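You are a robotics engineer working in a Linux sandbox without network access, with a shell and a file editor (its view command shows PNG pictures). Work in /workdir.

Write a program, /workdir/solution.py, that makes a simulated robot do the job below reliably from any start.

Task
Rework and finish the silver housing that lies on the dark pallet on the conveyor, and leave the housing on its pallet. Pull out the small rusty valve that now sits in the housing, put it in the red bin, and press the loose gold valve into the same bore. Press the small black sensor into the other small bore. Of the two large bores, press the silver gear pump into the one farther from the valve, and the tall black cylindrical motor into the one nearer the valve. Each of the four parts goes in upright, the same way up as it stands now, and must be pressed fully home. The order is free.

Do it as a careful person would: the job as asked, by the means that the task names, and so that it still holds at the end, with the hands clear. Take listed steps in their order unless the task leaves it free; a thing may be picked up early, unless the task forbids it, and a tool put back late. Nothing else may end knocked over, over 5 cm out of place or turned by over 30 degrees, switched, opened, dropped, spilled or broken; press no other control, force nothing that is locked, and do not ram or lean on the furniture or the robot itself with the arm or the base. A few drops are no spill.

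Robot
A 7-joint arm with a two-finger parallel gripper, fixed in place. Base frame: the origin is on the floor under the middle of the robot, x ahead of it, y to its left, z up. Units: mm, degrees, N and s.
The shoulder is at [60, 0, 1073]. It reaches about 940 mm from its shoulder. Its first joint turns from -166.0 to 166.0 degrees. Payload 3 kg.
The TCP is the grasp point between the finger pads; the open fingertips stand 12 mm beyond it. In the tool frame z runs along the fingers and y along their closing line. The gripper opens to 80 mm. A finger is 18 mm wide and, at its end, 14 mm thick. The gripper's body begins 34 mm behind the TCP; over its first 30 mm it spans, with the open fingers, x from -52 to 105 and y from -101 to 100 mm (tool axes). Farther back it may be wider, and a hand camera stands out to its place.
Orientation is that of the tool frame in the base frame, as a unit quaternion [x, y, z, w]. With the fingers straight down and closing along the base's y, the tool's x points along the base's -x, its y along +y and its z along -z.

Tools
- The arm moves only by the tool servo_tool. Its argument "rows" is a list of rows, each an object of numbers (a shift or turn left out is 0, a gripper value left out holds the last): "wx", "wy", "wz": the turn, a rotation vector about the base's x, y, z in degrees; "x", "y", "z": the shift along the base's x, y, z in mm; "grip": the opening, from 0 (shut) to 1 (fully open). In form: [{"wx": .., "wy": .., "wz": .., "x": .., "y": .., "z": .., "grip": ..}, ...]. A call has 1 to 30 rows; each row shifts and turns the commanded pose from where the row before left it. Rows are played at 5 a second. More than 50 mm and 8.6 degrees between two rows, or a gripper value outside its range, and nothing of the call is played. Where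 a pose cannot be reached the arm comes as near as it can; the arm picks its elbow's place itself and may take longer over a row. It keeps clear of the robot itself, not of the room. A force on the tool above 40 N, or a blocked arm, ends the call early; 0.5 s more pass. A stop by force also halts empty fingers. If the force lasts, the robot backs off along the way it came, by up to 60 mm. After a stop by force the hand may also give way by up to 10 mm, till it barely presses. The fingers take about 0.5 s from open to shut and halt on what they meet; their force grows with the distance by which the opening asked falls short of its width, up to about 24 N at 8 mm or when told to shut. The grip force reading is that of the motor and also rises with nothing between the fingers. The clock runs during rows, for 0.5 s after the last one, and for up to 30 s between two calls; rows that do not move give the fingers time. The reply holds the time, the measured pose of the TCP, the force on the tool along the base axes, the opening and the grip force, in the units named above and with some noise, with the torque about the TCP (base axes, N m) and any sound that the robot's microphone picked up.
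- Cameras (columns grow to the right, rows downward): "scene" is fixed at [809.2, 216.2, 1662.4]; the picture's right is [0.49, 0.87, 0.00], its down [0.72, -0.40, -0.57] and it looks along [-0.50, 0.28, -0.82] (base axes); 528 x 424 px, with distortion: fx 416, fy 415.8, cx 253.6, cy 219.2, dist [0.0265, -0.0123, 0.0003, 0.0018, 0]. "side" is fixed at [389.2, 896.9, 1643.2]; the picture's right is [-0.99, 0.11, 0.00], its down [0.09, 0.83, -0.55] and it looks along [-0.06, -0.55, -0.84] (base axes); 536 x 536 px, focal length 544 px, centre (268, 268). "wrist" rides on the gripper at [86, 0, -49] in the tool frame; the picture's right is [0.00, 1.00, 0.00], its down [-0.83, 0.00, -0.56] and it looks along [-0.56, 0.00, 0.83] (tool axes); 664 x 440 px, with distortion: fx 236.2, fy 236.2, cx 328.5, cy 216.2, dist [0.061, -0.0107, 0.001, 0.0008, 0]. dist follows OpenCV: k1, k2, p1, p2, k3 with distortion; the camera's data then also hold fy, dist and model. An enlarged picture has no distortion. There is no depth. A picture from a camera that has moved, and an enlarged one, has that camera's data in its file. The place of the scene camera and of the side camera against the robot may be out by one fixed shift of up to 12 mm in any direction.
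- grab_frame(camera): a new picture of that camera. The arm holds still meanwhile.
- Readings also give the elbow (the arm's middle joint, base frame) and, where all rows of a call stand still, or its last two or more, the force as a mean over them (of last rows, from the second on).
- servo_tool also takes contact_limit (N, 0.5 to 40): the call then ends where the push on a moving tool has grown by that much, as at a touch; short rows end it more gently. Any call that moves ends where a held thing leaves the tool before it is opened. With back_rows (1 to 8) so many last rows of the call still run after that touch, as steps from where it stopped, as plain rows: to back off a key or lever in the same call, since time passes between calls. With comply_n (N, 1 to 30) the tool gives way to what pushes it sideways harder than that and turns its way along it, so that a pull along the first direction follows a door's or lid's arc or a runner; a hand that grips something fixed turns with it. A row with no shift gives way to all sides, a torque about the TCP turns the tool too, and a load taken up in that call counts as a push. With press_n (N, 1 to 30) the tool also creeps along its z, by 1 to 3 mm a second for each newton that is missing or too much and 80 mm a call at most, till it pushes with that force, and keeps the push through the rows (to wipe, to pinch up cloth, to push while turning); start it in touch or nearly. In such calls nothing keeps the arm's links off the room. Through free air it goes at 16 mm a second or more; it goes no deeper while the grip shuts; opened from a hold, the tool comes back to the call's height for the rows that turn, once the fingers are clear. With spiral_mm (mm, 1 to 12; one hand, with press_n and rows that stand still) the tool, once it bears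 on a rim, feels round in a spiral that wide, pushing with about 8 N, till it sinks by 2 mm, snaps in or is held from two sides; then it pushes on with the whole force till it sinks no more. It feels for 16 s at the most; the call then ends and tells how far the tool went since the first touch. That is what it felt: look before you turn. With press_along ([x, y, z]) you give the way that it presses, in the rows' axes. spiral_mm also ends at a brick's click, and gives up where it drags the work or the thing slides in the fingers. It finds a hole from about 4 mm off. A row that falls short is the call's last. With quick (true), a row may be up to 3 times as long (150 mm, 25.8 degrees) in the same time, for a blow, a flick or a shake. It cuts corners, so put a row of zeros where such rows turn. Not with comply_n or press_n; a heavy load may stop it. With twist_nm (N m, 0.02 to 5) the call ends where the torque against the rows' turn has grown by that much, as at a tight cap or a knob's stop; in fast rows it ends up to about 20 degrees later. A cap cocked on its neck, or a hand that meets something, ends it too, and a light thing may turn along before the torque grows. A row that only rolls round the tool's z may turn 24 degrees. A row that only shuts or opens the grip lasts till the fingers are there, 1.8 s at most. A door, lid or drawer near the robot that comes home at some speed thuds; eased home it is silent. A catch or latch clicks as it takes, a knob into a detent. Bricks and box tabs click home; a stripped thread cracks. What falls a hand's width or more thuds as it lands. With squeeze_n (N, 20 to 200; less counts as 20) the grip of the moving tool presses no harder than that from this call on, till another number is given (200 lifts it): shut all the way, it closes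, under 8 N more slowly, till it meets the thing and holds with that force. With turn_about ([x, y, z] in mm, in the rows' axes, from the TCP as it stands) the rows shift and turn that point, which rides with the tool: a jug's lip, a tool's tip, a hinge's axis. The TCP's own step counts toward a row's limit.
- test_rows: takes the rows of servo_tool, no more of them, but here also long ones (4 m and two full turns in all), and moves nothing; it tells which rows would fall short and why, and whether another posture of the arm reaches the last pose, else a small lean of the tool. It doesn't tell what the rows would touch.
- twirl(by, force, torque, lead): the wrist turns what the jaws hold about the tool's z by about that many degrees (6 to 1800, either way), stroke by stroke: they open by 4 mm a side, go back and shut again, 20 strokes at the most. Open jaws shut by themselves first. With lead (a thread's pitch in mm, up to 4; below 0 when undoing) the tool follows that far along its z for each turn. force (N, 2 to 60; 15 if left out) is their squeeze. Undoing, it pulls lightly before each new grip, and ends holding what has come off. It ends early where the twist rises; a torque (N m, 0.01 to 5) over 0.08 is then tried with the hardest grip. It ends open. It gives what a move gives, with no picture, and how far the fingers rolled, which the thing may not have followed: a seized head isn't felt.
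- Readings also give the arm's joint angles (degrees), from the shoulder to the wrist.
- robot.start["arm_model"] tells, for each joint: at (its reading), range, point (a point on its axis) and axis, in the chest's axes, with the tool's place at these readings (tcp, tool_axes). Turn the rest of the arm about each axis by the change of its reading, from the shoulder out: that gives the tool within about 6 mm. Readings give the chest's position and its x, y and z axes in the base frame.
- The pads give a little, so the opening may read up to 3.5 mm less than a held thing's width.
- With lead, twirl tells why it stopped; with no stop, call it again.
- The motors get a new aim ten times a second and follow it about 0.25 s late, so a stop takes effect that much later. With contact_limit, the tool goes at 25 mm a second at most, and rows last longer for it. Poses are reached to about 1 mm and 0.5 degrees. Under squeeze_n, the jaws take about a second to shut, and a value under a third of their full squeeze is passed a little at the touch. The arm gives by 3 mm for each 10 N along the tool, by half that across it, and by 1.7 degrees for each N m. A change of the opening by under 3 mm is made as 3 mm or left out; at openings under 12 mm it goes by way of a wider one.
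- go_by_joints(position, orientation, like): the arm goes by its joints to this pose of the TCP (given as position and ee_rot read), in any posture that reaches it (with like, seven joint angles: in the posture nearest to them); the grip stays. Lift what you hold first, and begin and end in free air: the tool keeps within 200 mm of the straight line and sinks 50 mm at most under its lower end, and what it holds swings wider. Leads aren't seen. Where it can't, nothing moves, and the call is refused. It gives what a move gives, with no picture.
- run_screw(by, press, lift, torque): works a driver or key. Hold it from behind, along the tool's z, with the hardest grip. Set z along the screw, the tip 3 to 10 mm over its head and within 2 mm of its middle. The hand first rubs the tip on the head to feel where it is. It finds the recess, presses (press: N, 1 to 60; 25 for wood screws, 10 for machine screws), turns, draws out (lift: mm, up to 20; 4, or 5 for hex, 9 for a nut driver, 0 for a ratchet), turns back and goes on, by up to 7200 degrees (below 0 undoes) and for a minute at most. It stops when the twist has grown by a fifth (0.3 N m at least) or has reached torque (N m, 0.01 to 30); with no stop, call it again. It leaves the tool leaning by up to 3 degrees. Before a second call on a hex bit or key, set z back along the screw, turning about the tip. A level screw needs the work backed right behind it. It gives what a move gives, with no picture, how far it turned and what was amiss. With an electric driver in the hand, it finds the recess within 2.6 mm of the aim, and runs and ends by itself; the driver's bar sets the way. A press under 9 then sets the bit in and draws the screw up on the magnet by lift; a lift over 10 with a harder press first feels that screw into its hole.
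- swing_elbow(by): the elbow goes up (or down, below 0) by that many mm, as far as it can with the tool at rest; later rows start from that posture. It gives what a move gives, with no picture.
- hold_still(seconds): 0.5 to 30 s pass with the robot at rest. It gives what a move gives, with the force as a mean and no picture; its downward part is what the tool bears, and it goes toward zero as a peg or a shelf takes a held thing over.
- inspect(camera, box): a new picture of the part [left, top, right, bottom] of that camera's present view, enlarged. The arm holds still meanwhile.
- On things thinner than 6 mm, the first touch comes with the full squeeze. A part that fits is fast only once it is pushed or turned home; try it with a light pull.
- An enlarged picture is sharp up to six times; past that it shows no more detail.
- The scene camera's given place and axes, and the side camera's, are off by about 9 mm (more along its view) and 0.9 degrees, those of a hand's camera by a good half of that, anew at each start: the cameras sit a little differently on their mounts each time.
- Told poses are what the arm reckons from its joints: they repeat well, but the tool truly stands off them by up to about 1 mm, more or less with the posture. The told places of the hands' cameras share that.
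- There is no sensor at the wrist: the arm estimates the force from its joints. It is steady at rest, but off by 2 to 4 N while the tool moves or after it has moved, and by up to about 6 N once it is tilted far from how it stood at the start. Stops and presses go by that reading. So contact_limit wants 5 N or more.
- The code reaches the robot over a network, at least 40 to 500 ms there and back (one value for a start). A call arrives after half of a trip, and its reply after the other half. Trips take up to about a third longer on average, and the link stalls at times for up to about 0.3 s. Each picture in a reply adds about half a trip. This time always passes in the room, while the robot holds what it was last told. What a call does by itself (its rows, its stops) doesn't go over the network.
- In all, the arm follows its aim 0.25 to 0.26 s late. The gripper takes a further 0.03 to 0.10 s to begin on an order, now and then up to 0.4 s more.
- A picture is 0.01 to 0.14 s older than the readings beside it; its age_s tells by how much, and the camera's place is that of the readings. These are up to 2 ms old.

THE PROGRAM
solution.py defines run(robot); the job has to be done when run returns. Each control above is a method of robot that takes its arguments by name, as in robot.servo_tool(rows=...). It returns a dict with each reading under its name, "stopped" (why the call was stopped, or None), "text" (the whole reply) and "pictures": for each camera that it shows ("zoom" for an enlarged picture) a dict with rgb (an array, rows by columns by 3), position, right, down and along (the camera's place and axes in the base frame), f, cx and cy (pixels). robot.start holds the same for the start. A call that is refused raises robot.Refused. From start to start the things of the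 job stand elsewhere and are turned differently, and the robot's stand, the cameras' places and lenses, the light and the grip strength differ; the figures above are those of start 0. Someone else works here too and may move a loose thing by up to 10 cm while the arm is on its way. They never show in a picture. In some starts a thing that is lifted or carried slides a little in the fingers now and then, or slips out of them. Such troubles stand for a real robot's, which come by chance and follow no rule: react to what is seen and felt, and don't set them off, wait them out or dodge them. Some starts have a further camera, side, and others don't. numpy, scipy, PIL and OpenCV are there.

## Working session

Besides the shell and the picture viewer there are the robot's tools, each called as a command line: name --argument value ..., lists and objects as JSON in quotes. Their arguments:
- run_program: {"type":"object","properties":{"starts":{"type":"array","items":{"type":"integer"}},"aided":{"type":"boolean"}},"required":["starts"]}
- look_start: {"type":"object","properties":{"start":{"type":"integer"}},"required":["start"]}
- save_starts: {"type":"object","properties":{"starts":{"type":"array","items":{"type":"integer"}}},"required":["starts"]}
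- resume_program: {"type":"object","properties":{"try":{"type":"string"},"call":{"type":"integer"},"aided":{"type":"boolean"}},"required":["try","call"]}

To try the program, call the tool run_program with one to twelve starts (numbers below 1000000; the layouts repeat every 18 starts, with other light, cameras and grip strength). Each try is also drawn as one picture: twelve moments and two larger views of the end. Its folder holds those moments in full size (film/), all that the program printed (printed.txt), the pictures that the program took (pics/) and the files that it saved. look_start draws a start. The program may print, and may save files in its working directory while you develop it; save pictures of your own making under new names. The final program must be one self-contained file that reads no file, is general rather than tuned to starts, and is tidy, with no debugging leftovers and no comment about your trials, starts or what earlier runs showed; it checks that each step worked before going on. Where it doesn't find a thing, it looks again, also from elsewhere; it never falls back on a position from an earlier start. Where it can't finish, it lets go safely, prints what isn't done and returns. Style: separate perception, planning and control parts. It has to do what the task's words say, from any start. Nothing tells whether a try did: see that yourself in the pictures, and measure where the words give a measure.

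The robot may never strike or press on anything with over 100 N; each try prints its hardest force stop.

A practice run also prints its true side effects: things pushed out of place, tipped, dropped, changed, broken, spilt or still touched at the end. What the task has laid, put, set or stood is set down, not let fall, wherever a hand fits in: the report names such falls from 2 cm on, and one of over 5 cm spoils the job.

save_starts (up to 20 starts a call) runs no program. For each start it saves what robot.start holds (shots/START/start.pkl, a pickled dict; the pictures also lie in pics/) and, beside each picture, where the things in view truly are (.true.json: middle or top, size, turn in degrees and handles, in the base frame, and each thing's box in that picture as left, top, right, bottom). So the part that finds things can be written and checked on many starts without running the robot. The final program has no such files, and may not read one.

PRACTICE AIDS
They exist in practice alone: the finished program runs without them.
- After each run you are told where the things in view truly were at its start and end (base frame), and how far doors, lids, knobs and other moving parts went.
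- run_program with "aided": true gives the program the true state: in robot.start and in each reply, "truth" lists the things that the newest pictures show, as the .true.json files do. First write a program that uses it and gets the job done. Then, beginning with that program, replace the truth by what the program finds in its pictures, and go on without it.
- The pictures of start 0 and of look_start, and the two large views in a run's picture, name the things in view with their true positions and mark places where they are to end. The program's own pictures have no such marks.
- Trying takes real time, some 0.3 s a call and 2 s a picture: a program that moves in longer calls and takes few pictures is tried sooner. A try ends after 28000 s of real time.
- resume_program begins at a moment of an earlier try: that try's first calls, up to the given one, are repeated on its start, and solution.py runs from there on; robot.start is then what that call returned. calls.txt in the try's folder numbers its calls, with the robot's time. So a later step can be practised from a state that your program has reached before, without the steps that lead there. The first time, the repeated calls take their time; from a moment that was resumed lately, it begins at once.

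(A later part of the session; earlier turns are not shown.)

View /workdir/view/a.png

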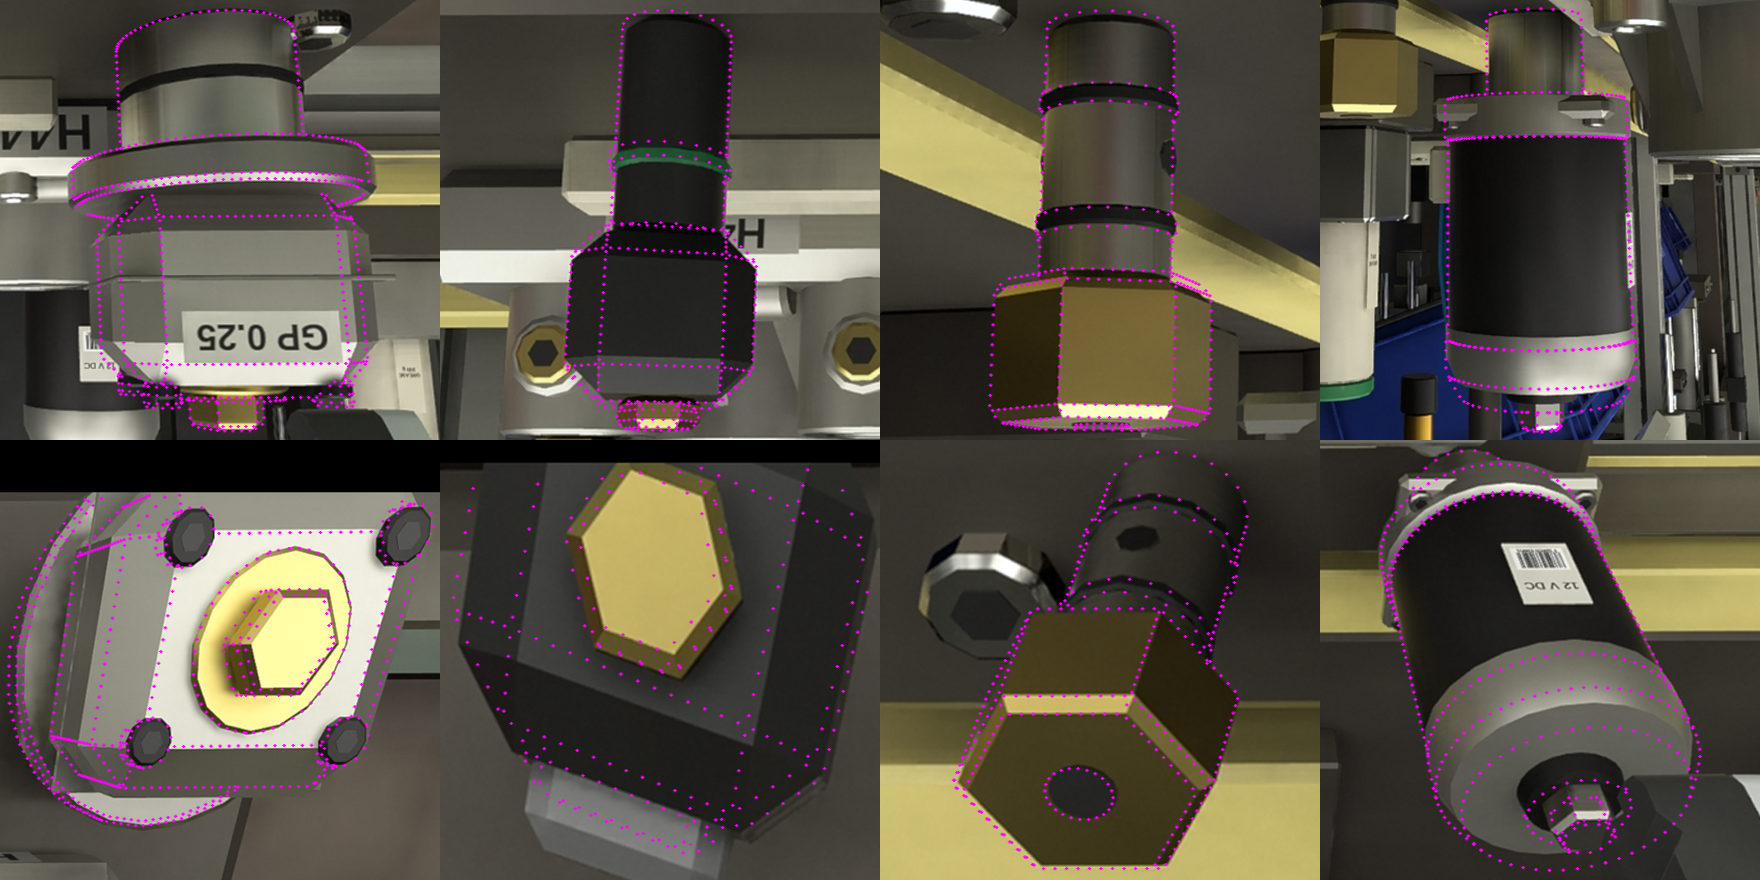

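```bash
cd /workdir && ls && cat src/a_model.py
```

```text
__pycache__
cal.py
devlib.py
dv.py
exp1.py
exp2.py
exp3.py
exp4.py
exp5.py
exp6.py
layouts.py
mont.py
pics
runs
shots
solution.py
src
start0
t_model.py
view
"""Rework a hydraulic housing: swap its valve, then fit the sensor, the pump and the motor.

The file has five parts: what the things look like, perception, planning, control and the job.
Lengths are in mm, angles in degrees and forces in N. A pose is a 4 x 4 matrix.
"""
import itertools
from dataclasses import dataclass
from functools import cached_property

import cv2
import numpy as np
from scipy.spatial import ConvexHull
from scipy.spatial.transform import Rotation

# ======================================================================================
# Geometry and the shapes of the things
# ======================================================================================

UP = np.array([0.0, 0.0, 1.0])


def pose(position=(0, 0, 0), turn=(0, 0, 0)):
    """The pose with this origin, turned by this rotation vector."""
    result = np.eye(4)
    result[:3, :3] = Rotation.from_rotvec(np.array(turn, float), degrees=True).as_matrix()
    result[:3, 3] = position
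    return result


def upright(position, yaw=0.0):
    return pose(position, (0, 0, yaw))


def carry(frame, points):
    return np.asarray(points, float) @ frame[:3, :3].T + frame[:3, 3]


def inverse(frame):
    return np.linalg.inv(frame)


def shifted(frame, by):
    return pose(by) @ frame


def at_height(frame, z):
    return shifted(frame, UP * (z - frame[2, 3]))


def bearing(vector):
    return float(np.degrees(np.arctan2(vector[1], vector[0])))


def yaw_of(frame):
    return bearing(frame[:3, 0])


def lean_of(frame):
    return float(np.degrees(np.arccos(np.clip(frame[2, 2], -1, 1))))


def turn_between(start, end):
    return Rotation.from_matrix(end[:3, :3] @ start[:3, :3].T).as_rotvec(degrees=True)


def wrap(angle, low=-180.0):
    return (angle - low) % 360.0 + low


def ring(radius, z, sides=24, centre=(0, 0)):
    angle = np.arange(sides) * 2 * np.pi / sides
    return np.c_[centre[0] + radius * np.cos(angle), centre[1] + radius * np.sin(angle),
                 np.full(sides, z)]


def cylinder(radius, bottom, top, sides=24, centre=(0, 0)):
    return np.vstack([ring(radius, bottom, sides, centre), ring(radius, top, sides, centre)])


def block(xs, ys, zs):
    return np.array(list(itertools.product(xs, ys, zs)), float)


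def bevelled_block(half_x, half_y, bottom, top, bevel):
    x, y = (-half_x, half_x), (-half_y, half_y)
    inner_x, inner_y = (bevel - half_x, half_x - bevel), (bevel - half_y, half_y - bevel)
    inner_z = (bottom + bevel, top - bevel)
    return np.vstack([block(x, inner_y, inner_z), block(inner_x, y, inner_z),
                      block(inner_x, inner_y, (bottom, top))])


def hexagon(radius, bottom, top, bevel):
    return np.vstack([cylinder(radius - bevel, bottom, top, 6),
                      cylinder(radius, bottom + bevel, top - bevel, 6)])


class Shape:
    """A thing made of convex solids, each given by its corners."""

    CREASE = np.cos(np.radians(25))

    def __init__(self, *solids, spacing=1.5):
        self.corners = np.vstack(solids)
        self.planes, samples = [], []
        for corners in solids:
            hull = ConvexHull(corners)
            self.planes.append(np.unique(hull.equations.round(5), axis=0))
            samples.extend(self._edge_samples(hull, spacing))
        self.points, self.tangents, self.left, self.right = map(np.array, zip(*samples))
        self.creased = (self.left * self.right).sum(1) < self.CREASE

    @staticmethod
    def _edge_samples(hull, spacing):
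        normals = hull.equations[:, :3]
        for facet, neighbours in enumerate(hull.neighbors):
            for corner, other in enumerate(neighbours):
                if other > facet and normals[facet] @ normals[other] < 0.9999:
                    start, end = hull.points[np.delete(hull.simplices[facet], corner)]
                    length = np.linalg.norm(end - start)
                    count = max(1, int(length / spacing))
                    for share in (np.arange(count) + 0.5) / count:
                        yield (start + share * (end - start), (end - start) / length,
                               normals[facet], normals[other])

    def hides(self, points, eye):
        """Which of the points lie behind the shape as seen from the eye (shape's frame)."""
        hidden = np.zeros(len(points), bool)
        for planes in self.planes:
            outside = points @ planes[:, :3].T + planes[:, 3] + 0.2
            rate = (eye - points) @ planes[:, :3].T
            share = -outside / np.where(np.abs(rate) < 1e-9, 1e-9, rate)
            enters = np.where(rate < 0, share, 0).max(1).clip(0)
            leaves = np.where(rate >= 0, share, 1).min(1).clip(None, 1)
            hidden |= enters < leaves
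        return hidden

    def outline(self, eye):
        """Points and tangents of the creases and silhouettes that show from the eye."""
        sight = eye - self.points
        left, right = (sight * self.left).sum(1) > 0, (sight * self.right).sum(1) > 0
        shows = np.flatnonzero((left != right) | (left & self.creased))
        shows = shows[~self.hides(self.points[shows], eye)]
        return self.points[shows], self.tangents[shows]

    def creases_at(self, z):
        near = self.creased & (np.abs(self.points[:, 2] - z) < 1.6)
        near &= np.abs(self.tangents[:, 2]) < 0.1
        return self.points[near], self.tangents[near]


class Rims(Shape):
    """The ring faces of the housing's bores: its only edges that are matched."""

    def __init__(self, bores):
        super().__init__(*[cylinder(bore.outer, 0, RIM_HEIGHT, centre=bore.centre)
                           for bore in bores])
        circles = [(bore.centre, radius) for bore in bores for radius in (bore.inner, bore.outer)]
        self.points = np.vstack([ring(radius, RIM_HEIGHT, int(3 * radius), centre)
                                 for centre, radius in circles])
        self.tangents = np.vstack([np.cross(UP, ring(1, 0, int(3 * radius)))
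                                   for _, radius in circles])
        self.creased = np.ones(len(self.points), bool)

    def outline(self, eye):
        return self.points, self.tangents


@dataclass(frozen=True)
class Bore:
    """A bore in the housing's frame, whose origin is the middle of the housing's underside."""
    centre: tuple
    inner: float
    outer: float


@dataclass(frozen=True, eq=False)
class Part:
    """A part in its own frame: the origin is the middle of its foot, and z is its axis."""
    name: str
    bore: Bore
    shape: Shape
    radius: float          # of the head, which is all that stands above the stem
    height: float
    face_height: float     # of the top face by which it is recognised
    gold_radius: float     # of the gold patch on that face; 0 for none
    period: float          # it looks the same after this turn about its axis
    grips: tuple           # (closing direction, width, offset of the grip's middle along it)


# The work station. The conveyor's frame has x along it and y away from the robot.
PALLET_TOP = 876.0
PALLET_HALF = (120.0, 125.0)
TRAY_DEPTH = 66.0          # of the tray between the rails, under the pallet's top
FAR_LIMIT = 190.0          # machinery stands beyond this y

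RIM_HEIGHT = 50.0
STEM_LENGTH = 28.0
SEAT_HEIGHT = RIM_HEIGHT - STEM_LENGTH
VALVE_BORE = Bore((58.0, -34.0), 9.2, 14.0)
SENSOR_BORE = Bore((0.0, -36.0), 9.2, 14.0)
FAR_LARGE_BORE = Bore((-45.0, 5.0), 21.2, 29.9)
NEAR_LARGE_BORE = Bore((35.0, 18.0), 18.2, 26.9)
BORES = (VALVE_BORE, SENSOR_BORE, FAR_LARGE_BORE, NEAR_LARGE_BORE)
HOUSING = Rims(BORES)

VALVE_SHAPE = Shape(cylinder(7, 0, 28), cylinder(7.5, 8, 10), cylinder(7.5, 21.3, 23.3),
                    hexagon(11.55, 28, 42.8, 1.2), cylinder(3, 42, 43), spacing=1.0)
VALVE_GRIPS = tuple((angle, 20.0, 0.0) for angle in range(30, 360, 60))
OLD_VALVE = Part("rusty valve", VALVE_BORE, VALVE_SHAPE, 11.6, 43, 42.8, 8, 60, VALVE_GRIPS)
VALVE = Part("gold valve", VALVE_BORE, VALVE_SHAPE, 11.6, 43, 42.8, 8, 60, VALVE_GRIPS)
SENSOR = Part(
    "sensor", SENSOR_BORE,
    Shape(cylinder(7, 0, 28), cylinder(7.6, 17.7, 19.5), bevelled_block(11, 9, 28, 50, 4),
          bevelled_block(6, 3, 35, 45, 1.5) + (0, -8.5, 0), hexagon(4.9, 50, 53, 0.9),
          spacing=1.0),
    15, 53, 53, 3.5, 360, ((0, 22.0, 0.0), (90, 20.0, -1.0), (180, 22.0, 0.0), (270, 20.0, 1.0)))
PUMP = Part(
    "gear pump", FAR_LARGE_BORE,
    Shape(cylinder(19, 0, 28), np.vstack([cylinder(30, 28, 35), ring(29, 36)]),
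          bevelled_block(23, 20, 35, 75, 6.5), cylinder(11.7, 74, 76), hexagon(7.5, 75, 82, 0.9),
          *[cylinder(3.5, 72, 76.5, 12, (x, y)) for x in (-16, 16) for y in (-13, 13)]),
    31, 82, 75.5, 10, 180, tuple((angle, 60.0, 0.0) for angle in range(0, 360, 90)))
MOTOR = Part(
    "motor", NEAR_LARGE_BORE,
    Shape(cylinder(16, 0, 28), cylinder(30, 28, 41), cylinder(29, 41, 101),
          np.vstack([cylinder(29.5, 101, 111), ring(25, 118)]), cylinder(11.3, 117, 120.5),
          hexagon(6.3, 120, 127, 0.7), spacing=2.5),
    32, 127, 118, 0, 60, tuple((angle, 60.0, 0.0) for angle in range(0, 360, 15)))
NEW_PARTS = (VALVE, SENSOR, PUMP, MOTOR)

# The bin's frame has its origin in the middle of its underside and its low front towards -x.
BIN_HALF = (85.0, 55.0)
BIN_HEIGHT = 78.0
BIN_FLOOR = 3.5
BIN_CORNERS = np.vstack([block((-85, 85), (-55, 55), (0, 42)),
                         block((-50, 85), (-55, 55), (BIN_HEIGHT,))])

# The hand, in the tool's frame.
FULL_OPENING = 80.0
FINGERTIP = 12.0
HAND_CAMERA = np.array([86.0, 0.0, -49.0])
HAND_BODY = (block((-21, 21), (-102, 102), (-110, -34)), block((-52, -29), (-25, 25), (-82, -45)),
             block((78, 110), (-15, 15), (-84, -49)), block((28, 85), (-6, 6), (-100, -68)),
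             cylinder(46, -200, -105, 12), cylinder(56, -290, -160, 12))


def fingers(opening):
    """The solids of both fingers: a pad and a shank each."""
    half = opening / 2
    pad = block((-9, 9), (half, half + 14), (-8, FINGERTIP))
    shank = np.vstack([block((-9, 9), (half + 7, half + 15), (-8,)),
                       block((-10.5, 10.5), (half + 12, half + 27), (-34, -24))])
    return [pad, shank, pad * (1, -1, 1), shank * (1, -1, 1)]
```

```bash
cd /workdir && cat src/b_percept.py && cat t_model.py && cat mont.py
```

```text
# ======================================================================================
# Perception
# ======================================================================================

STANDING = np.array([3, 3, 0.01, 0.01, 0.01, 8])     # how free a fitted pose is: shifts, turns
SEATED = np.array([2, 2, 10, 1, 1, 8])
LOOSE = np.array([5, 5, 5, 10, 10, 20])
MOUNT_ERROR = np.array([4, 4, 4, 0.6, 0.6, 0.6])


def nudge(step):
    return pose(step[:3], step[3:])


def edge_directions(image, blur):
    """The image's edges as a complex field: twice their normal's angle, saturating in size."""
    smooth = cv2.GaussianBlur(image, (0, 0), blur)
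    gradient = (cv2.Sobel(smooth, cv2.CV_32F, 1, 0) + 1j * cv2.Sobel(smooth, cv2.CV_32F, 0, 1))
    energy = (np.abs(gradient) ** 2).sum(2)
    floor = max(4 * np.median(energy[energy > 0]) if energy.any() else 0, 0.05 / blur ** 2)
    return ((gradient ** 2).sum(2) / (energy + floor)).astype(np.complex64)


class View:
    """A picture and its camera. `mount` corrects the camera's told pose."""

    def __init__(self, picture, mount=None, blockers=()):
        self.rgb = picture["rgb"]
        self.size = np.array(self.rgb.shape[1::-1])
        self.focal = np.array([picture["f"], picture.get("fy", picture["f"])])
        self.centre = np.array([picture["cx"], picture["cy"]])
        self.distortion = np.array(picture.get("dist", np.zeros(5)), float)
        self.told = np.eye(4)
        self.told[:3] = np.column_stack([picture[k] for k in ("right", "down", "along", "position")])
        self.mount = np.eye(4) if mount is None else mount
        self.blockers = list(blockers)     # (shape, pose) of what may stand in the way
        self._fields = {}

    @property
    def camera(self):
        return self.told @ self.mount

    @property
    def eye(self):
        return self.camera[:3, 3]

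    @cached_property
    def tones(self):
        return np.log(self.rgb.astype(np.float32) + 25)

    @cached_property
    def smooth(self):
        return cv2.GaussianBlur(self.tones, (0, 0), 0.9)

    @cached_property
    def gold(self):
        """How golden each pixel is, from 0 to 1, with the picture's colour cast taken out."""
        colour = cv2.GaussianBlur(self.rgb.astype(np.float32), (0, 0), 0.8) + 8
        red, green, blue = np.moveaxis(colour, 2, 0)
        yellow = np.log(np.minimum(red, green) / blue)
        return np.clip((yellow - np.clip(np.median(yellow), -0.15, 0.15) - 0.1) / 0.2, 0, 1)

    @cached_property
    def red(self):
        red, green, blue = np.moveaxis(cv2.blur(self.rgb.astype(np.float32), (3, 3)), 2, 0)
        return (red > 1.6 * np.maximum(green, blue) + 10) & (green < 1.35 * blue + 8)

    def project(self, points, mount=None):
        camera = self.camera if mount is None else self.told @ mount
        local = (np.asarray(points, float) - camera[:3, 3]) @ camera[:3, :3]
        x, y = np.moveaxis(np.clip(local[..., :2] / local[..., 2:].clip(1), -1.7, 1.7), -1, 0)
        k1, k2, p1, p2, k3 = self.distortion
        r2 = x * x + y * y
        radial = 1 + r2 * (k1 + r2 * (k2 + r2 * k3))
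        bent = np.stack([x * radial + 2 * p1 * x * y + p2 * (r2 + 2 * x * x),
                         y * radial + p1 * (r2 + 2 * y * y) + 2 * p2 * x * y], -1)
        return self.centre + self.focal * bent

    def rays(self, pixels):
        flat = ((np.array(pixels, float) - self.centre) / self.focal).reshape(-1, 1, 2)
        flat = cv2.undistortPoints(flat, np.eye(3), self.distortion).reshape(-1, 2)
        rays = np.c_[flat, np.ones(len(flat))] @ self.camera[:3, :3].T
        return rays / np.linalg.norm(rays, axis=1, keepdims=True)

    def scale(self, point):
        """Pixels per mm at this point."""
        return self.focal[0] / max((point - self.eye) @ self.camera[:3, 2], 20)

    def shows(self, pixels):
        return ((pixels > 2) & (pixels < self.size - 3)).all(-1)

    def field(self, blur):
        blur = max(0.8, round(2 * blur) / 2)
        if blur not in self._fields:
            self._fields[blur] = edge_directions(self.tones, blur)
        return self._fields[blur]

    def outline(self, shape, frame, others=()):
        """The shape's edge points that show here (shape's frame), their pixels and normals."""
        points, tangents = shape.outline(carry(inverse(frame), self.eye))
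        world = carry(frame, points)
        pixels = self.project(world)
        along = self.project(carry(frame, points + 0.1 * tangents)) - pixels
        length = np.linalg.norm(along, axis=1)
        keep = self.shows(pixels) & (length > 0.03 * self.scale(frame[:3, 3]))
        for blocker, place in [*self.blockers, *others]:
            back = inverse(place)
            keep &= ~blocker.hides(carry(back, world), carry(back, self.eye))
        return points[keep], pixels[keep], along[keep, ::-1] * (-1, 1) / length[keep, None]

    def edges_near(self, pixels, normals, reach):
        """For each pixel the best edge within reach along its normal, and whether there is one."""
        steps = np.arange(-np.ceil(reach) - 1, np.ceil(reach) + 1.1, 0.5)
        profile = 0
        for aside in (-1.5, 0, 1.5):
            start = pixels + aside * normals[:, ::-1] * (-1, 1)
            line = (start[:, None] + steps[:, None] * normals[:, None]).astype(np.float32)
            profile = profile + cv2.remap(self.smooth, line, None, cv2.INTER_LINEAR,
                                          borderMode=cv2.BORDER_REPLICATE) / 3
        slope = 2 * np.linalg.norm(np.gradient(profile, axis=1), axis=2)
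        peaks = (slope[:, 1:-1] >= slope[:, :-2]) & (slope[:, 1:-1] > slope[:, 2:])
        merit = peaks * np.sqrt(slope[:, 1:-1]) * np.exp(-0.5 * (steps[1:-1] / reach) ** 2)
        best = merit.argmax(1) + 1
        rows = np.arange(len(pixels))
        found = (merit.max(1) > 0) & (slope[rows, best] > 0.03)
        return pixels + steps[best, None] * normals, found

    def flatten(self, image, grid):
        """The image as it lies on a grid of points, and where the grid is in view."""
        pixels = self.project(grid).astype(np.float32)
        shrink = self.scale(grid[len(grid) // 2, len(grid) // 2]) * abs(grid[0, 1, 0] - grid[0, 0, 0])
        if shrink > 1.2:
            image = cv2.GaussianBlur(image, (0, 0), 0.4 * shrink)
        flat = cv2.remap(image, pixels, None, cv2.INTER_LINEAR, borderMode=cv2.BORDER_REPLICATE)
        return flat, self.shows(pixels)


def edge_support(shape, frame, views, others=(), blur=0.2):
    """How well the pictures' edges bear out this pose: about 0 by chance, 1 at best."""
    total, count = 0.0, 0
    for view in views:
        _, pixels, normals = view.outline(shape, frame, others)
        column, row = np.round(pixels).astype(int).T
        field = view.field(blur * view.scale(frame[:3, 3]))[row, column]
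        total += (field * (normals[:, 0] - 1j * normals[:, 1]) ** 2).real.sum()
        count += len(pixels)
    return total / max(count, 40)


def fit_edges(shape, views, state, spread, reaches, others=()):
    """Draws the shape's edges onto the pictures' edges, looking ever less far for them.

    `state` makes the shape's pose and a camera mount (None: as it is) of a vector, whose
    entries are expected to lie within `spread` of zero. Returns the best vector.
    """
    vector = np.zeros(len(spread))
    for reach in reaches:
        frame, mount = state(vector)
        matches = []
        for view in views:
            if mount is not None:
                view.mount = mount
            points, pixels, normals = view.outline(shape, frame, others)
            if len(points):
                scale = view.scale(carry(frame, points.mean(0)))
                targets, found = view.edges_near(pixels, normals, max(reach * scale, 1.2))
                matches.append((view, points[found], targets[found], normals[found] / scale))
        if not matches:
            break

        def misses(trial):
            place, camera = state(trial)
            return np.concatenate([((view.project(carry(place, points), camera) - targets)
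                                    * normals).sum(1) for view, points, targets, normals in matches])

        miss = misses(vector)
        slopes = np.column_stack([(misses(vector + 0.01 * unit) - miss) / 0.01
                                  for unit in np.eye(len(vector))])
        step = np.zeros(len(vector))
        for _ in range(6):
            weighted = slopes.T / (1 + ((miss + slopes @ step) / (0.4 * reach)) ** 2)
            step = -np.linalg.solve(weighted @ slopes + np.diag(spread ** -2.0),
                                    weighted @ miss + vector * spread ** -2.0)
        vector = vector + step
    return vector


def fit_pose(shape, frame, views, spread, reaches=(1.5, 1.0, 0.6, 0.4), others=()):
    """The pose near `frame` that the pictures show; `spread` is along the shape's own axes."""
    vector = fit_edges(shape, views, lambda step: (frame @ nudge(step), None), spread, reaches,
                       others)
    return frame @ nudge(vector)


def match_face(shape, height, views, centre, half, yaws, step, gold_radius=0, count=1):
    """Searches a level square for the shape's face at this height. Gives (score, pose) pairs."""
    axis = np.arange(-half, half + step / 2, step)
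    grid = np.stack([*np.meshgrid(axis, axis), np.full((len(axis),) * 2, height)], -1) + centre
    field, gold, seen = 0, 0, 0
    for view in views:
        flat, shown = view.flatten(view.tones, grid)
        field = field + edge_directions(flat * shown[..., None], 1.0) * shown
        gold = gold + view.flatten(view.gold, grid)[0] * shown
        seen = seen + shown
    weight = np.maximum(seen, min(len(views), 1.5)).astype(np.float32)
    field, gold = field / weight, gold / weight
    points, tangents = shape.creases_at(height)
    size = int(np.linalg.norm(points[:, :2], axis=1).max() / step) + 2
    best, best_yaw = np.full(field.shape, -1.0), np.zeros(field.shape)
    for yaw in yaws:
        spin = np.exp(1j * np.radians(yaw))
        spots = (points[:, 0] + 1j * points[:, 1]) * spin / step + size * (1 + 1j)
        kernel = np.zeros((2 * size + 1,) * 2, np.complex64)
        np.add.at(kernel, (np.round(spots.imag).astype(int), np.round(spots.real).astype(int)),
                  -((tangents[:, 0] + 1j * tangents[:, 1]) * spin) ** 2 / len(points))
        score = sum(cv2.filter2D(np.ascontiguousarray(take(field)), -1,
                                 np.ascontiguousarray(take(kernel)),
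                                 borderType=cv2.BORDER_CONSTANT) for take in (np.real, np.imag))
        best_yaw[score > best] = yaw
        best = np.maximum(best, score)
    if gold_radius:
        best = best * (0.3 + 0.7 * cv2.blur(gold, (int(1.6 * gold_radius / step) | 1,) * 2))
    found = []
    for _ in range(count):
        row, column = np.unravel_index(best.argmax(), best.shape)
        found.append((best[row, column], upright(grid[row, column] - height * UP,
                                                 best_yaw[row, column])))
        cv2.circle(best, (int(column), int(row)), int(8 / step), -1, -1)
    return found
import pickle,sys,time
exec(open('src/a_model.py').read()+open('src/b_percept.py').read())
from mont import mont
np.set_printoptions(precision=2,suppress=True,linewidth=150)
def overlay(v,shape,fr,others=(),crop=None):
    im=v.rgb.copy(); _,px,_=v.outline(shape,fr,others)
    for q in px: cv2.circle(im,tuple(np.round(q*16).astype(int).tolist()),14,(255,0,255),-1,cv2.LINE_AA,4)
    if crop and len(px):
        c=(px.min(0)+px.max(0))/2; h=(px.max(0)-px.min(0)).max()/2+8; k=crop/2/h
        M=np.array([[k,0,crop/2-k*c[0]],[0,k,crop/2-k*c[1]]]); im=cv2.warpAffine(v.rgb,M,(crop,crop),flags=cv2.INTER_CUBIC)
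        for q in px@M[:,:2].T+M[:,2]: cv2.circle(im,tuple(np.round(q*16).astype(int).tolist()),16,(255,0,255),-1,cv2.LINE_AA,4)
    return im
if __name__=='__main__':
    S=pickle.load(open('runs/003_start1/shots.pkl','rb'))
    x=np.load('view/cal1.npy'); m=nudge(x[4:]); H=upright([x[0],x[1],876.3],-45)
    ims=[]
    for part,tag,loc,yaw,side in [(PUMP,'gear',(-80,-95),0,51),(SENSOR,'clutch',(18,-114),164,52),(VALVE,'non',(80,95),0,58),(MOTOR,'pump m',(-80,97),0,59)]:
        V=[View(s['pic'],m) for s in S[:49] if s['tag'].startswith(tag)]
        fr=H@upright([*loc,0],yaw); t=time.time()
        fr=fit_pose(part.shape,fr,V,STANDING); print(part.name,(inverse(H)@fr)[:3,3],yaw_of(fr),[round(edge_support(part.shape,fr,[v]),2) for v in V],time.time()-t)
        print('  free',(inverse(H)@fit_pose(part.shape,fr,V,SEATED))[:3,3])
        vs=View(S[side]['pic'],m); ims+=[overlay(vs,part.shape,fit_pose(part.shape,fr,[vs],np.array([1,1,1,.01,.01,.01])),crop=440),overlay(V[0],part.shape,fr,crop=440)]
    mont(ims[::2]+ims[1::2],4,'view/a.png')
import cv2,numpy as np
def mont(ims,cols,name,w=None):
    w=w or max(i.shape[1] for i in ims)
    ims=[cv2.resize(i,(w,int(i.shape[0]*w/i.shape[1])),interpolation=cv2.INTER_AREA) for i in ims]
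    h=max(i.shape[0] for i in ims)
    ims=[np.pad(i,((0,h-i.shape[0]),(0,0),(0,0))) for i in ims]
    while len(ims)%cols: ims.append(np.zeros_like(ims[0]))
    cv2.imwrite(name,np.vstack([np.hstack(ims[i:i+cols]) for i in range(0,len(ims),cols)])[:,:,::-1])
```

```bash
cd /workdir && cat devlib.py && cat exp5.py && cat layouts.py
```

```text
import numpy as np, pickle
from scipy.spatial.transform import Rotation as Rot
def down(yaw, tilt=0):
    """tool x points along azimuth yaw; tilt about tool y"""
    a=np.radians(yaw); x=np.array([np.cos(a),np.sin(a),0]); z=np.array([0,0,-1.]); y=np.cross(z,x)
    return np.column_stack([x,y,z])@Rot.from_euler('y',tilt,degrees=True).as_matrix()
class Arm:
    def __init__(s,robot):
        s.r=robot; s.last=robot.start; s.shots=[]
    @property
    def p(s): return np.array(s.last['position'],float)
    @property
    def R(s): return Rot.from_quat(s.last['ee_rot']).as_matrix()
    def servo(s,rows,**k):
        s.last=s.r.servo_tool(rows=rows,**k); return s.last
    def go(s,p,R=None,grip=None,step=40,**k):
        d=np.array(p,float)-s.p
        w=np.zeros(3) if R is None else Rot.from_matrix(R@s.R.T).as_rotvec(degrees=True)
        n=int(max(1,np.ceil(np.linalg.norm(d)/step),np.ceil(np.linalg.norm(w)/8)))
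        row=dict(zip(['x','y','z','wx','wy','wz'],map(float,np.r_[d,w]/n)))
        if grip is not None: row['grip']=grip
        while n>0:
            s.servo([row]*min(n,30),**k); n-=30
            if s.last['stopped']: break
        return s.last
    def shot(s,cam='wrist',box=None,tag=''):
        r=s.r.grab_frame(camera=cam) if box is None else s.r.inspect(camera=cam,box=[int(b) for b in box])
        pic=r['pictures']['zoom' if box is not None else cam]
        s.shots.append(dict(pic=pic,cam=cam,tag=tag,p=s.p,R=s.R,truth=r.get('truth'),keys=list(r)))
        return pic
    def save(s,name='shots.pkl'): pickle.dump(s.shots,open(name,'wb'))
def proj(pic,P):
    d=np.atleast_2d(P)-pic['position']; z=d@pic['along']; x=d@pic['right']/z; y=d@pic['down']/z
    if pic.get('dist') is not None:
        k1,k2,p1,p2,k3=pic['dist']; r2=x*x+y*y; k=1+k1*r2+k2*r2*r2
        x,y=x*k+2*p1*x*y+p2*(r2+2*x*x), y*k+p1*(r2+2*y*y)+2*p2*x*y
    return np.c_[pic['cx']+pic['f']*x,pic['cy']+pic.get('fy',pic['f'])*y]
def truth(r):
    t=r['truth']
    if isinstance(t,dict): t=t.get('things',t)
    return {x['name']:x for x in t}
def boxpts(x0,x1,y0,y1,z0,z1,s=6):
    g=np.stack(np.meshgrid(*[np.linspace(a,b,max(2,int((b-a)/s)+2)) for a,b in ((x0,x1),(y0,y1),(z0,z1))]),-1).reshape(-1,3)
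    return g[((g==[x0,y0,z0])|(g==[x1,y1,z1])).any(1)]
BODY=np.vstack([boxpts(-21,21,-102,102,-110,-34),boxpts(-52,-29,-30,30,-82,-45),boxpts(78,112,-15,15,-84,-49),boxpts(28,85,-6,6,-100,-68),boxpts(-44,44,-44,44,-200,-105,12)])
def hand(w):
    f=np.vstack([boxpts(-9,9,w/2,w/2+14,-8,12,4),boxpts(-10,10,w/2+8,w/2+27,-34,-12,5)])
    return np.vstack([BODY,f,f*[1,-1,1]])
def clear(P,cols):
    best=P[:,2].min()-876
    for x,y,r,top in cols:
        h=np.hypot(P[:,0]-x,P[:,1]-y)-r; v=P[:,2]-top
        best=min(best,(np.hypot(np.maximum(h,0),np.maximum(v,0))+np.minimum(np.maximum(h,v),0)).min())
    return best
import builtins
def run(robot):
    np.set_printoptions(suppress=True)
    LOG=open('log.txt','w')
    def print(*x): builtins.print(*x,file=LOG,flush=True)
    a=Arm(robot)
    T=truth(robot.start)
    ex=np.array([1,-1,0])/2**.5; ey=np.array([1,1,0])/2**.5
    H=np.array(T['motor bore of housing four four one six']['top'])-35*ex-18*ey; H[2]=0
    W=lambda x,y,z: H+x*ex+y*ey+[0,0,z]
    L=lambda p: np.round((np.array(p)-H)@np.c_[ex,ey,[0,0,1]],1)
    def log(t=''):
        r=a.last; print(t,r['time_s'],L(a.p),r['wrist_force'],r['width'],(r['stopped'] or '')[:50],*[l[:60] for l in r['text'].split('\n') if l.split(':')[0][:7]!='stopped' and l.split(':')[0] not in ('mean force','time_s','position','ee_rot','wrist_force','ft_torque','width','grasp_force','joint angles','elbow','chest position','chest axes',"joints allow a turn about the tool's z of")])
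    def upd(t=''):
        a.shot(); new={x['name']:x for x in a.shots[-1]['truth']}
        for n,x in new.items():
            if n in T and 'tilt' in x and 'cast' not in n and (np.linalg.norm(np.array(x['centre'])-T[n]['centre'])>2 or abs(x['tilt']-T[n]['tilt'])>1):
                print('   *',t,n[:12],L(T[n]['centre']),'->',L(x['centre']),x['yaw'],x['tilt'], 'rel',(np.array(x['centre'])-a.p).round(1))
        T.update(new)
    az=[180.]
    def goto(p,A,tilt=0,grip=None,**k):
        while abs(A-az[0])>100:
            az[0]+=np.sign(A-az[0])*90; a.go(a.p,down(az[0]))
        az[0]=A; a.go(p,down(A,tilt),grip=grip,**k)
    def fine(p,A,tilt=0):
        for i in range(2): a.go(p,down(A,tilt),step=20)
    SP={'rusty valve with a torn seal':(12,43,42,36,range(90,450,60),None),'non-return valve':(12,43,42,36,range(90,450,60),(58,-34)),'clutch sensor':(14,53,44,38,range(0,360,90),(0,-36)),'gear pump':(31,82,62,70,range(0,360,90),(-45,5)),'pump motor':(33,127,106,80,range(0,360,90),(35,18))}
    def cols(skip):
        c=[(*T[n]['centre'][:2],s[0],T[n]['foot_top_z'][1]) for n,s in SP.items() if n!=skip]
        return c+[(*W(x,y,0)[:2],r,z) for x,y,r,z in [(-45,5,30,926),(35,18,27,926),(0,-36,14,926),(58,-34,14,926)]+[(x,y,20,916) for x in range(-65,66,13) for y in (-35,35)]]
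    goto(W(0,-50,1100),225); upd()
    for n,(r,h,gz,op,dirs,bore) in SP.items():
      for attempt in range(2):
        a.go(np.r_[a.p[:2],1060]); goto(W(0,-50,1100),225); upd('look')
        t=T[n]
        if t['tilt']>5: print('FALLEN',n); break
        g=np.r_[t['centre'][:2],t['foot_top_z'][0]+gz]; opts=[]
        for d in (dirs if 'motor' not in n else range(0,360,15)):
            A=(t['yaw']+d+90-140)%360+140
            if A>420: continue
            for tilt in [0,10,-10,20,-20,30,-30,40,-40] if 'rusty' not in n else [0]:
                R=down(A,tilt); w=np.r_[g[:2],gz+950]-207*R[:,2]; v=w-[60,0,1073]; u=v-R[:,2]*(v@R[:,2]); v=v-88*u/np.linalg.norm(u)
                if np.linalg.norm(v)>708 or L(w)[1]>150: continue
                c=clear(hand(op)@down(A,tilt).T+g,cols(n)); opts.append((min(c,8 if 'rusty' not in n else 1)-abs(tilt)*.05-abs(A-260)*.003,c,A,tilt))
        _,c,A,tilt=max(opts); print(n,'plan',round(c,1),A,tilt)
        goto(np.r_[g[:2]*.5+W(0,-50,0)[:2]*.5,1070],A,tilt,grip=op/80); goto(np.r_[g[:2],1050],A,tilt); fine(g+[0,0,50],A,tilt); c0=np.array(t['centre']); upd('hover')
        if np.linalg.norm(c0-T[n]['centre'])>2: continue
        a.go(g,step=15); fine(g,A,tilt); a.servo([{'grip':0}]); log('grip')
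        a.go(g+[0,0,35],step=6); log('lift')
        zc=gz+955
        a.go(np.r_[g[:2],zc],step=25); log('up'); upd('up')
        if bore is None:
            b=np.array(T['red reject bin']['centre']); goto(np.r_[b[:2],zc],315); log('over'); upd('over'); b=np.array(T['red reject bin']['centre'])
            if a.last['width']<5: upd('lost'); break
            a.go(np.r_[b[:2],zc]); a.go(np.r_[b[:2],880]); a.go(np.r_[b[:2],855],contact_limit=8); log('down'); a.servo([{'grip':.5}]); a.go(np.r_[b[:2],1000]); break
        goto(W(*bore,zc),A,tilt); log('over')
        if a.last['width']<5: upd('lost'); a.servo([{'grip':1}]); continue
        fine(W(*bore,gz+934),A,tilt); upd('above'); 
        off=np.array(T[n]['centre'])-a.p; dz=a.p[2]-T[n]['foot_top_z'][0]
        if np.linalg.norm(off[:2])<1.5: off*=0
        fine(W(*bore,dz+931)-off*[1,1,0],A,tilt)
        for k in range(7):
            d=np.array([np.cos(k*1.047),np.sin(k*1.047),0])*(1.8 if k else 0)-off*[1,1,0]
            fine(W(*bore,dz+930)+d,A,tilt); a.go(W(*bore,dz+894)+d,contact_limit=8); log('in want %.1f'%(dz+898))
            if a.p[2]<dz+915 or a.last['width']<5: break
        a.servo([{'z':-1}]*7); log('push'); a.servo([{'z':7}]); a.servo([{'grip':op/80}]); a.go(a.p+[0,0,80]); upd('done'); break
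    a.go(np.r_[a.p[:2],1120]); upd('end')
import pickle,json,numpy as np,sys
for s in map(int,sys.argv[1:]):
    d=pickle.load(open(f'shots/{s}/start.pkl','rb'))
    seen={}
    for c in ['scene','wrist','side']:
        try:
            for t in json.load(open(f'shots/{s}/pics/000_{c}.true.json'))['things']: seen[t['name']]=t
        except Exception as e: pass
    h=seen['motor bore of housing four four one six']; a=np.radians(h['yaw']); R=np.array([[np.cos(a),np.sin(a)],[-np.sin(a),np.cos(a)]])
    c=np.array(h['top'][:2])-R.T@[35,18]
    print('==',s,d['position'],d['chest position'][2],list(d['pictures']),c.round(),h['yaw'])
    o=''
    for n,t in sorted(seen.items()):
        if 'bore' in n : continue
        p=np.array(t.get('centre',t.get('top')))
        o+=f"{n[:10]} {np.round(R@(p[:2]-c)).astype(int).tolist()} z{p[2]:.0f} y{t.get('yaw',0)-h['yaw']:.0f}; "
    print('   ',o)
```

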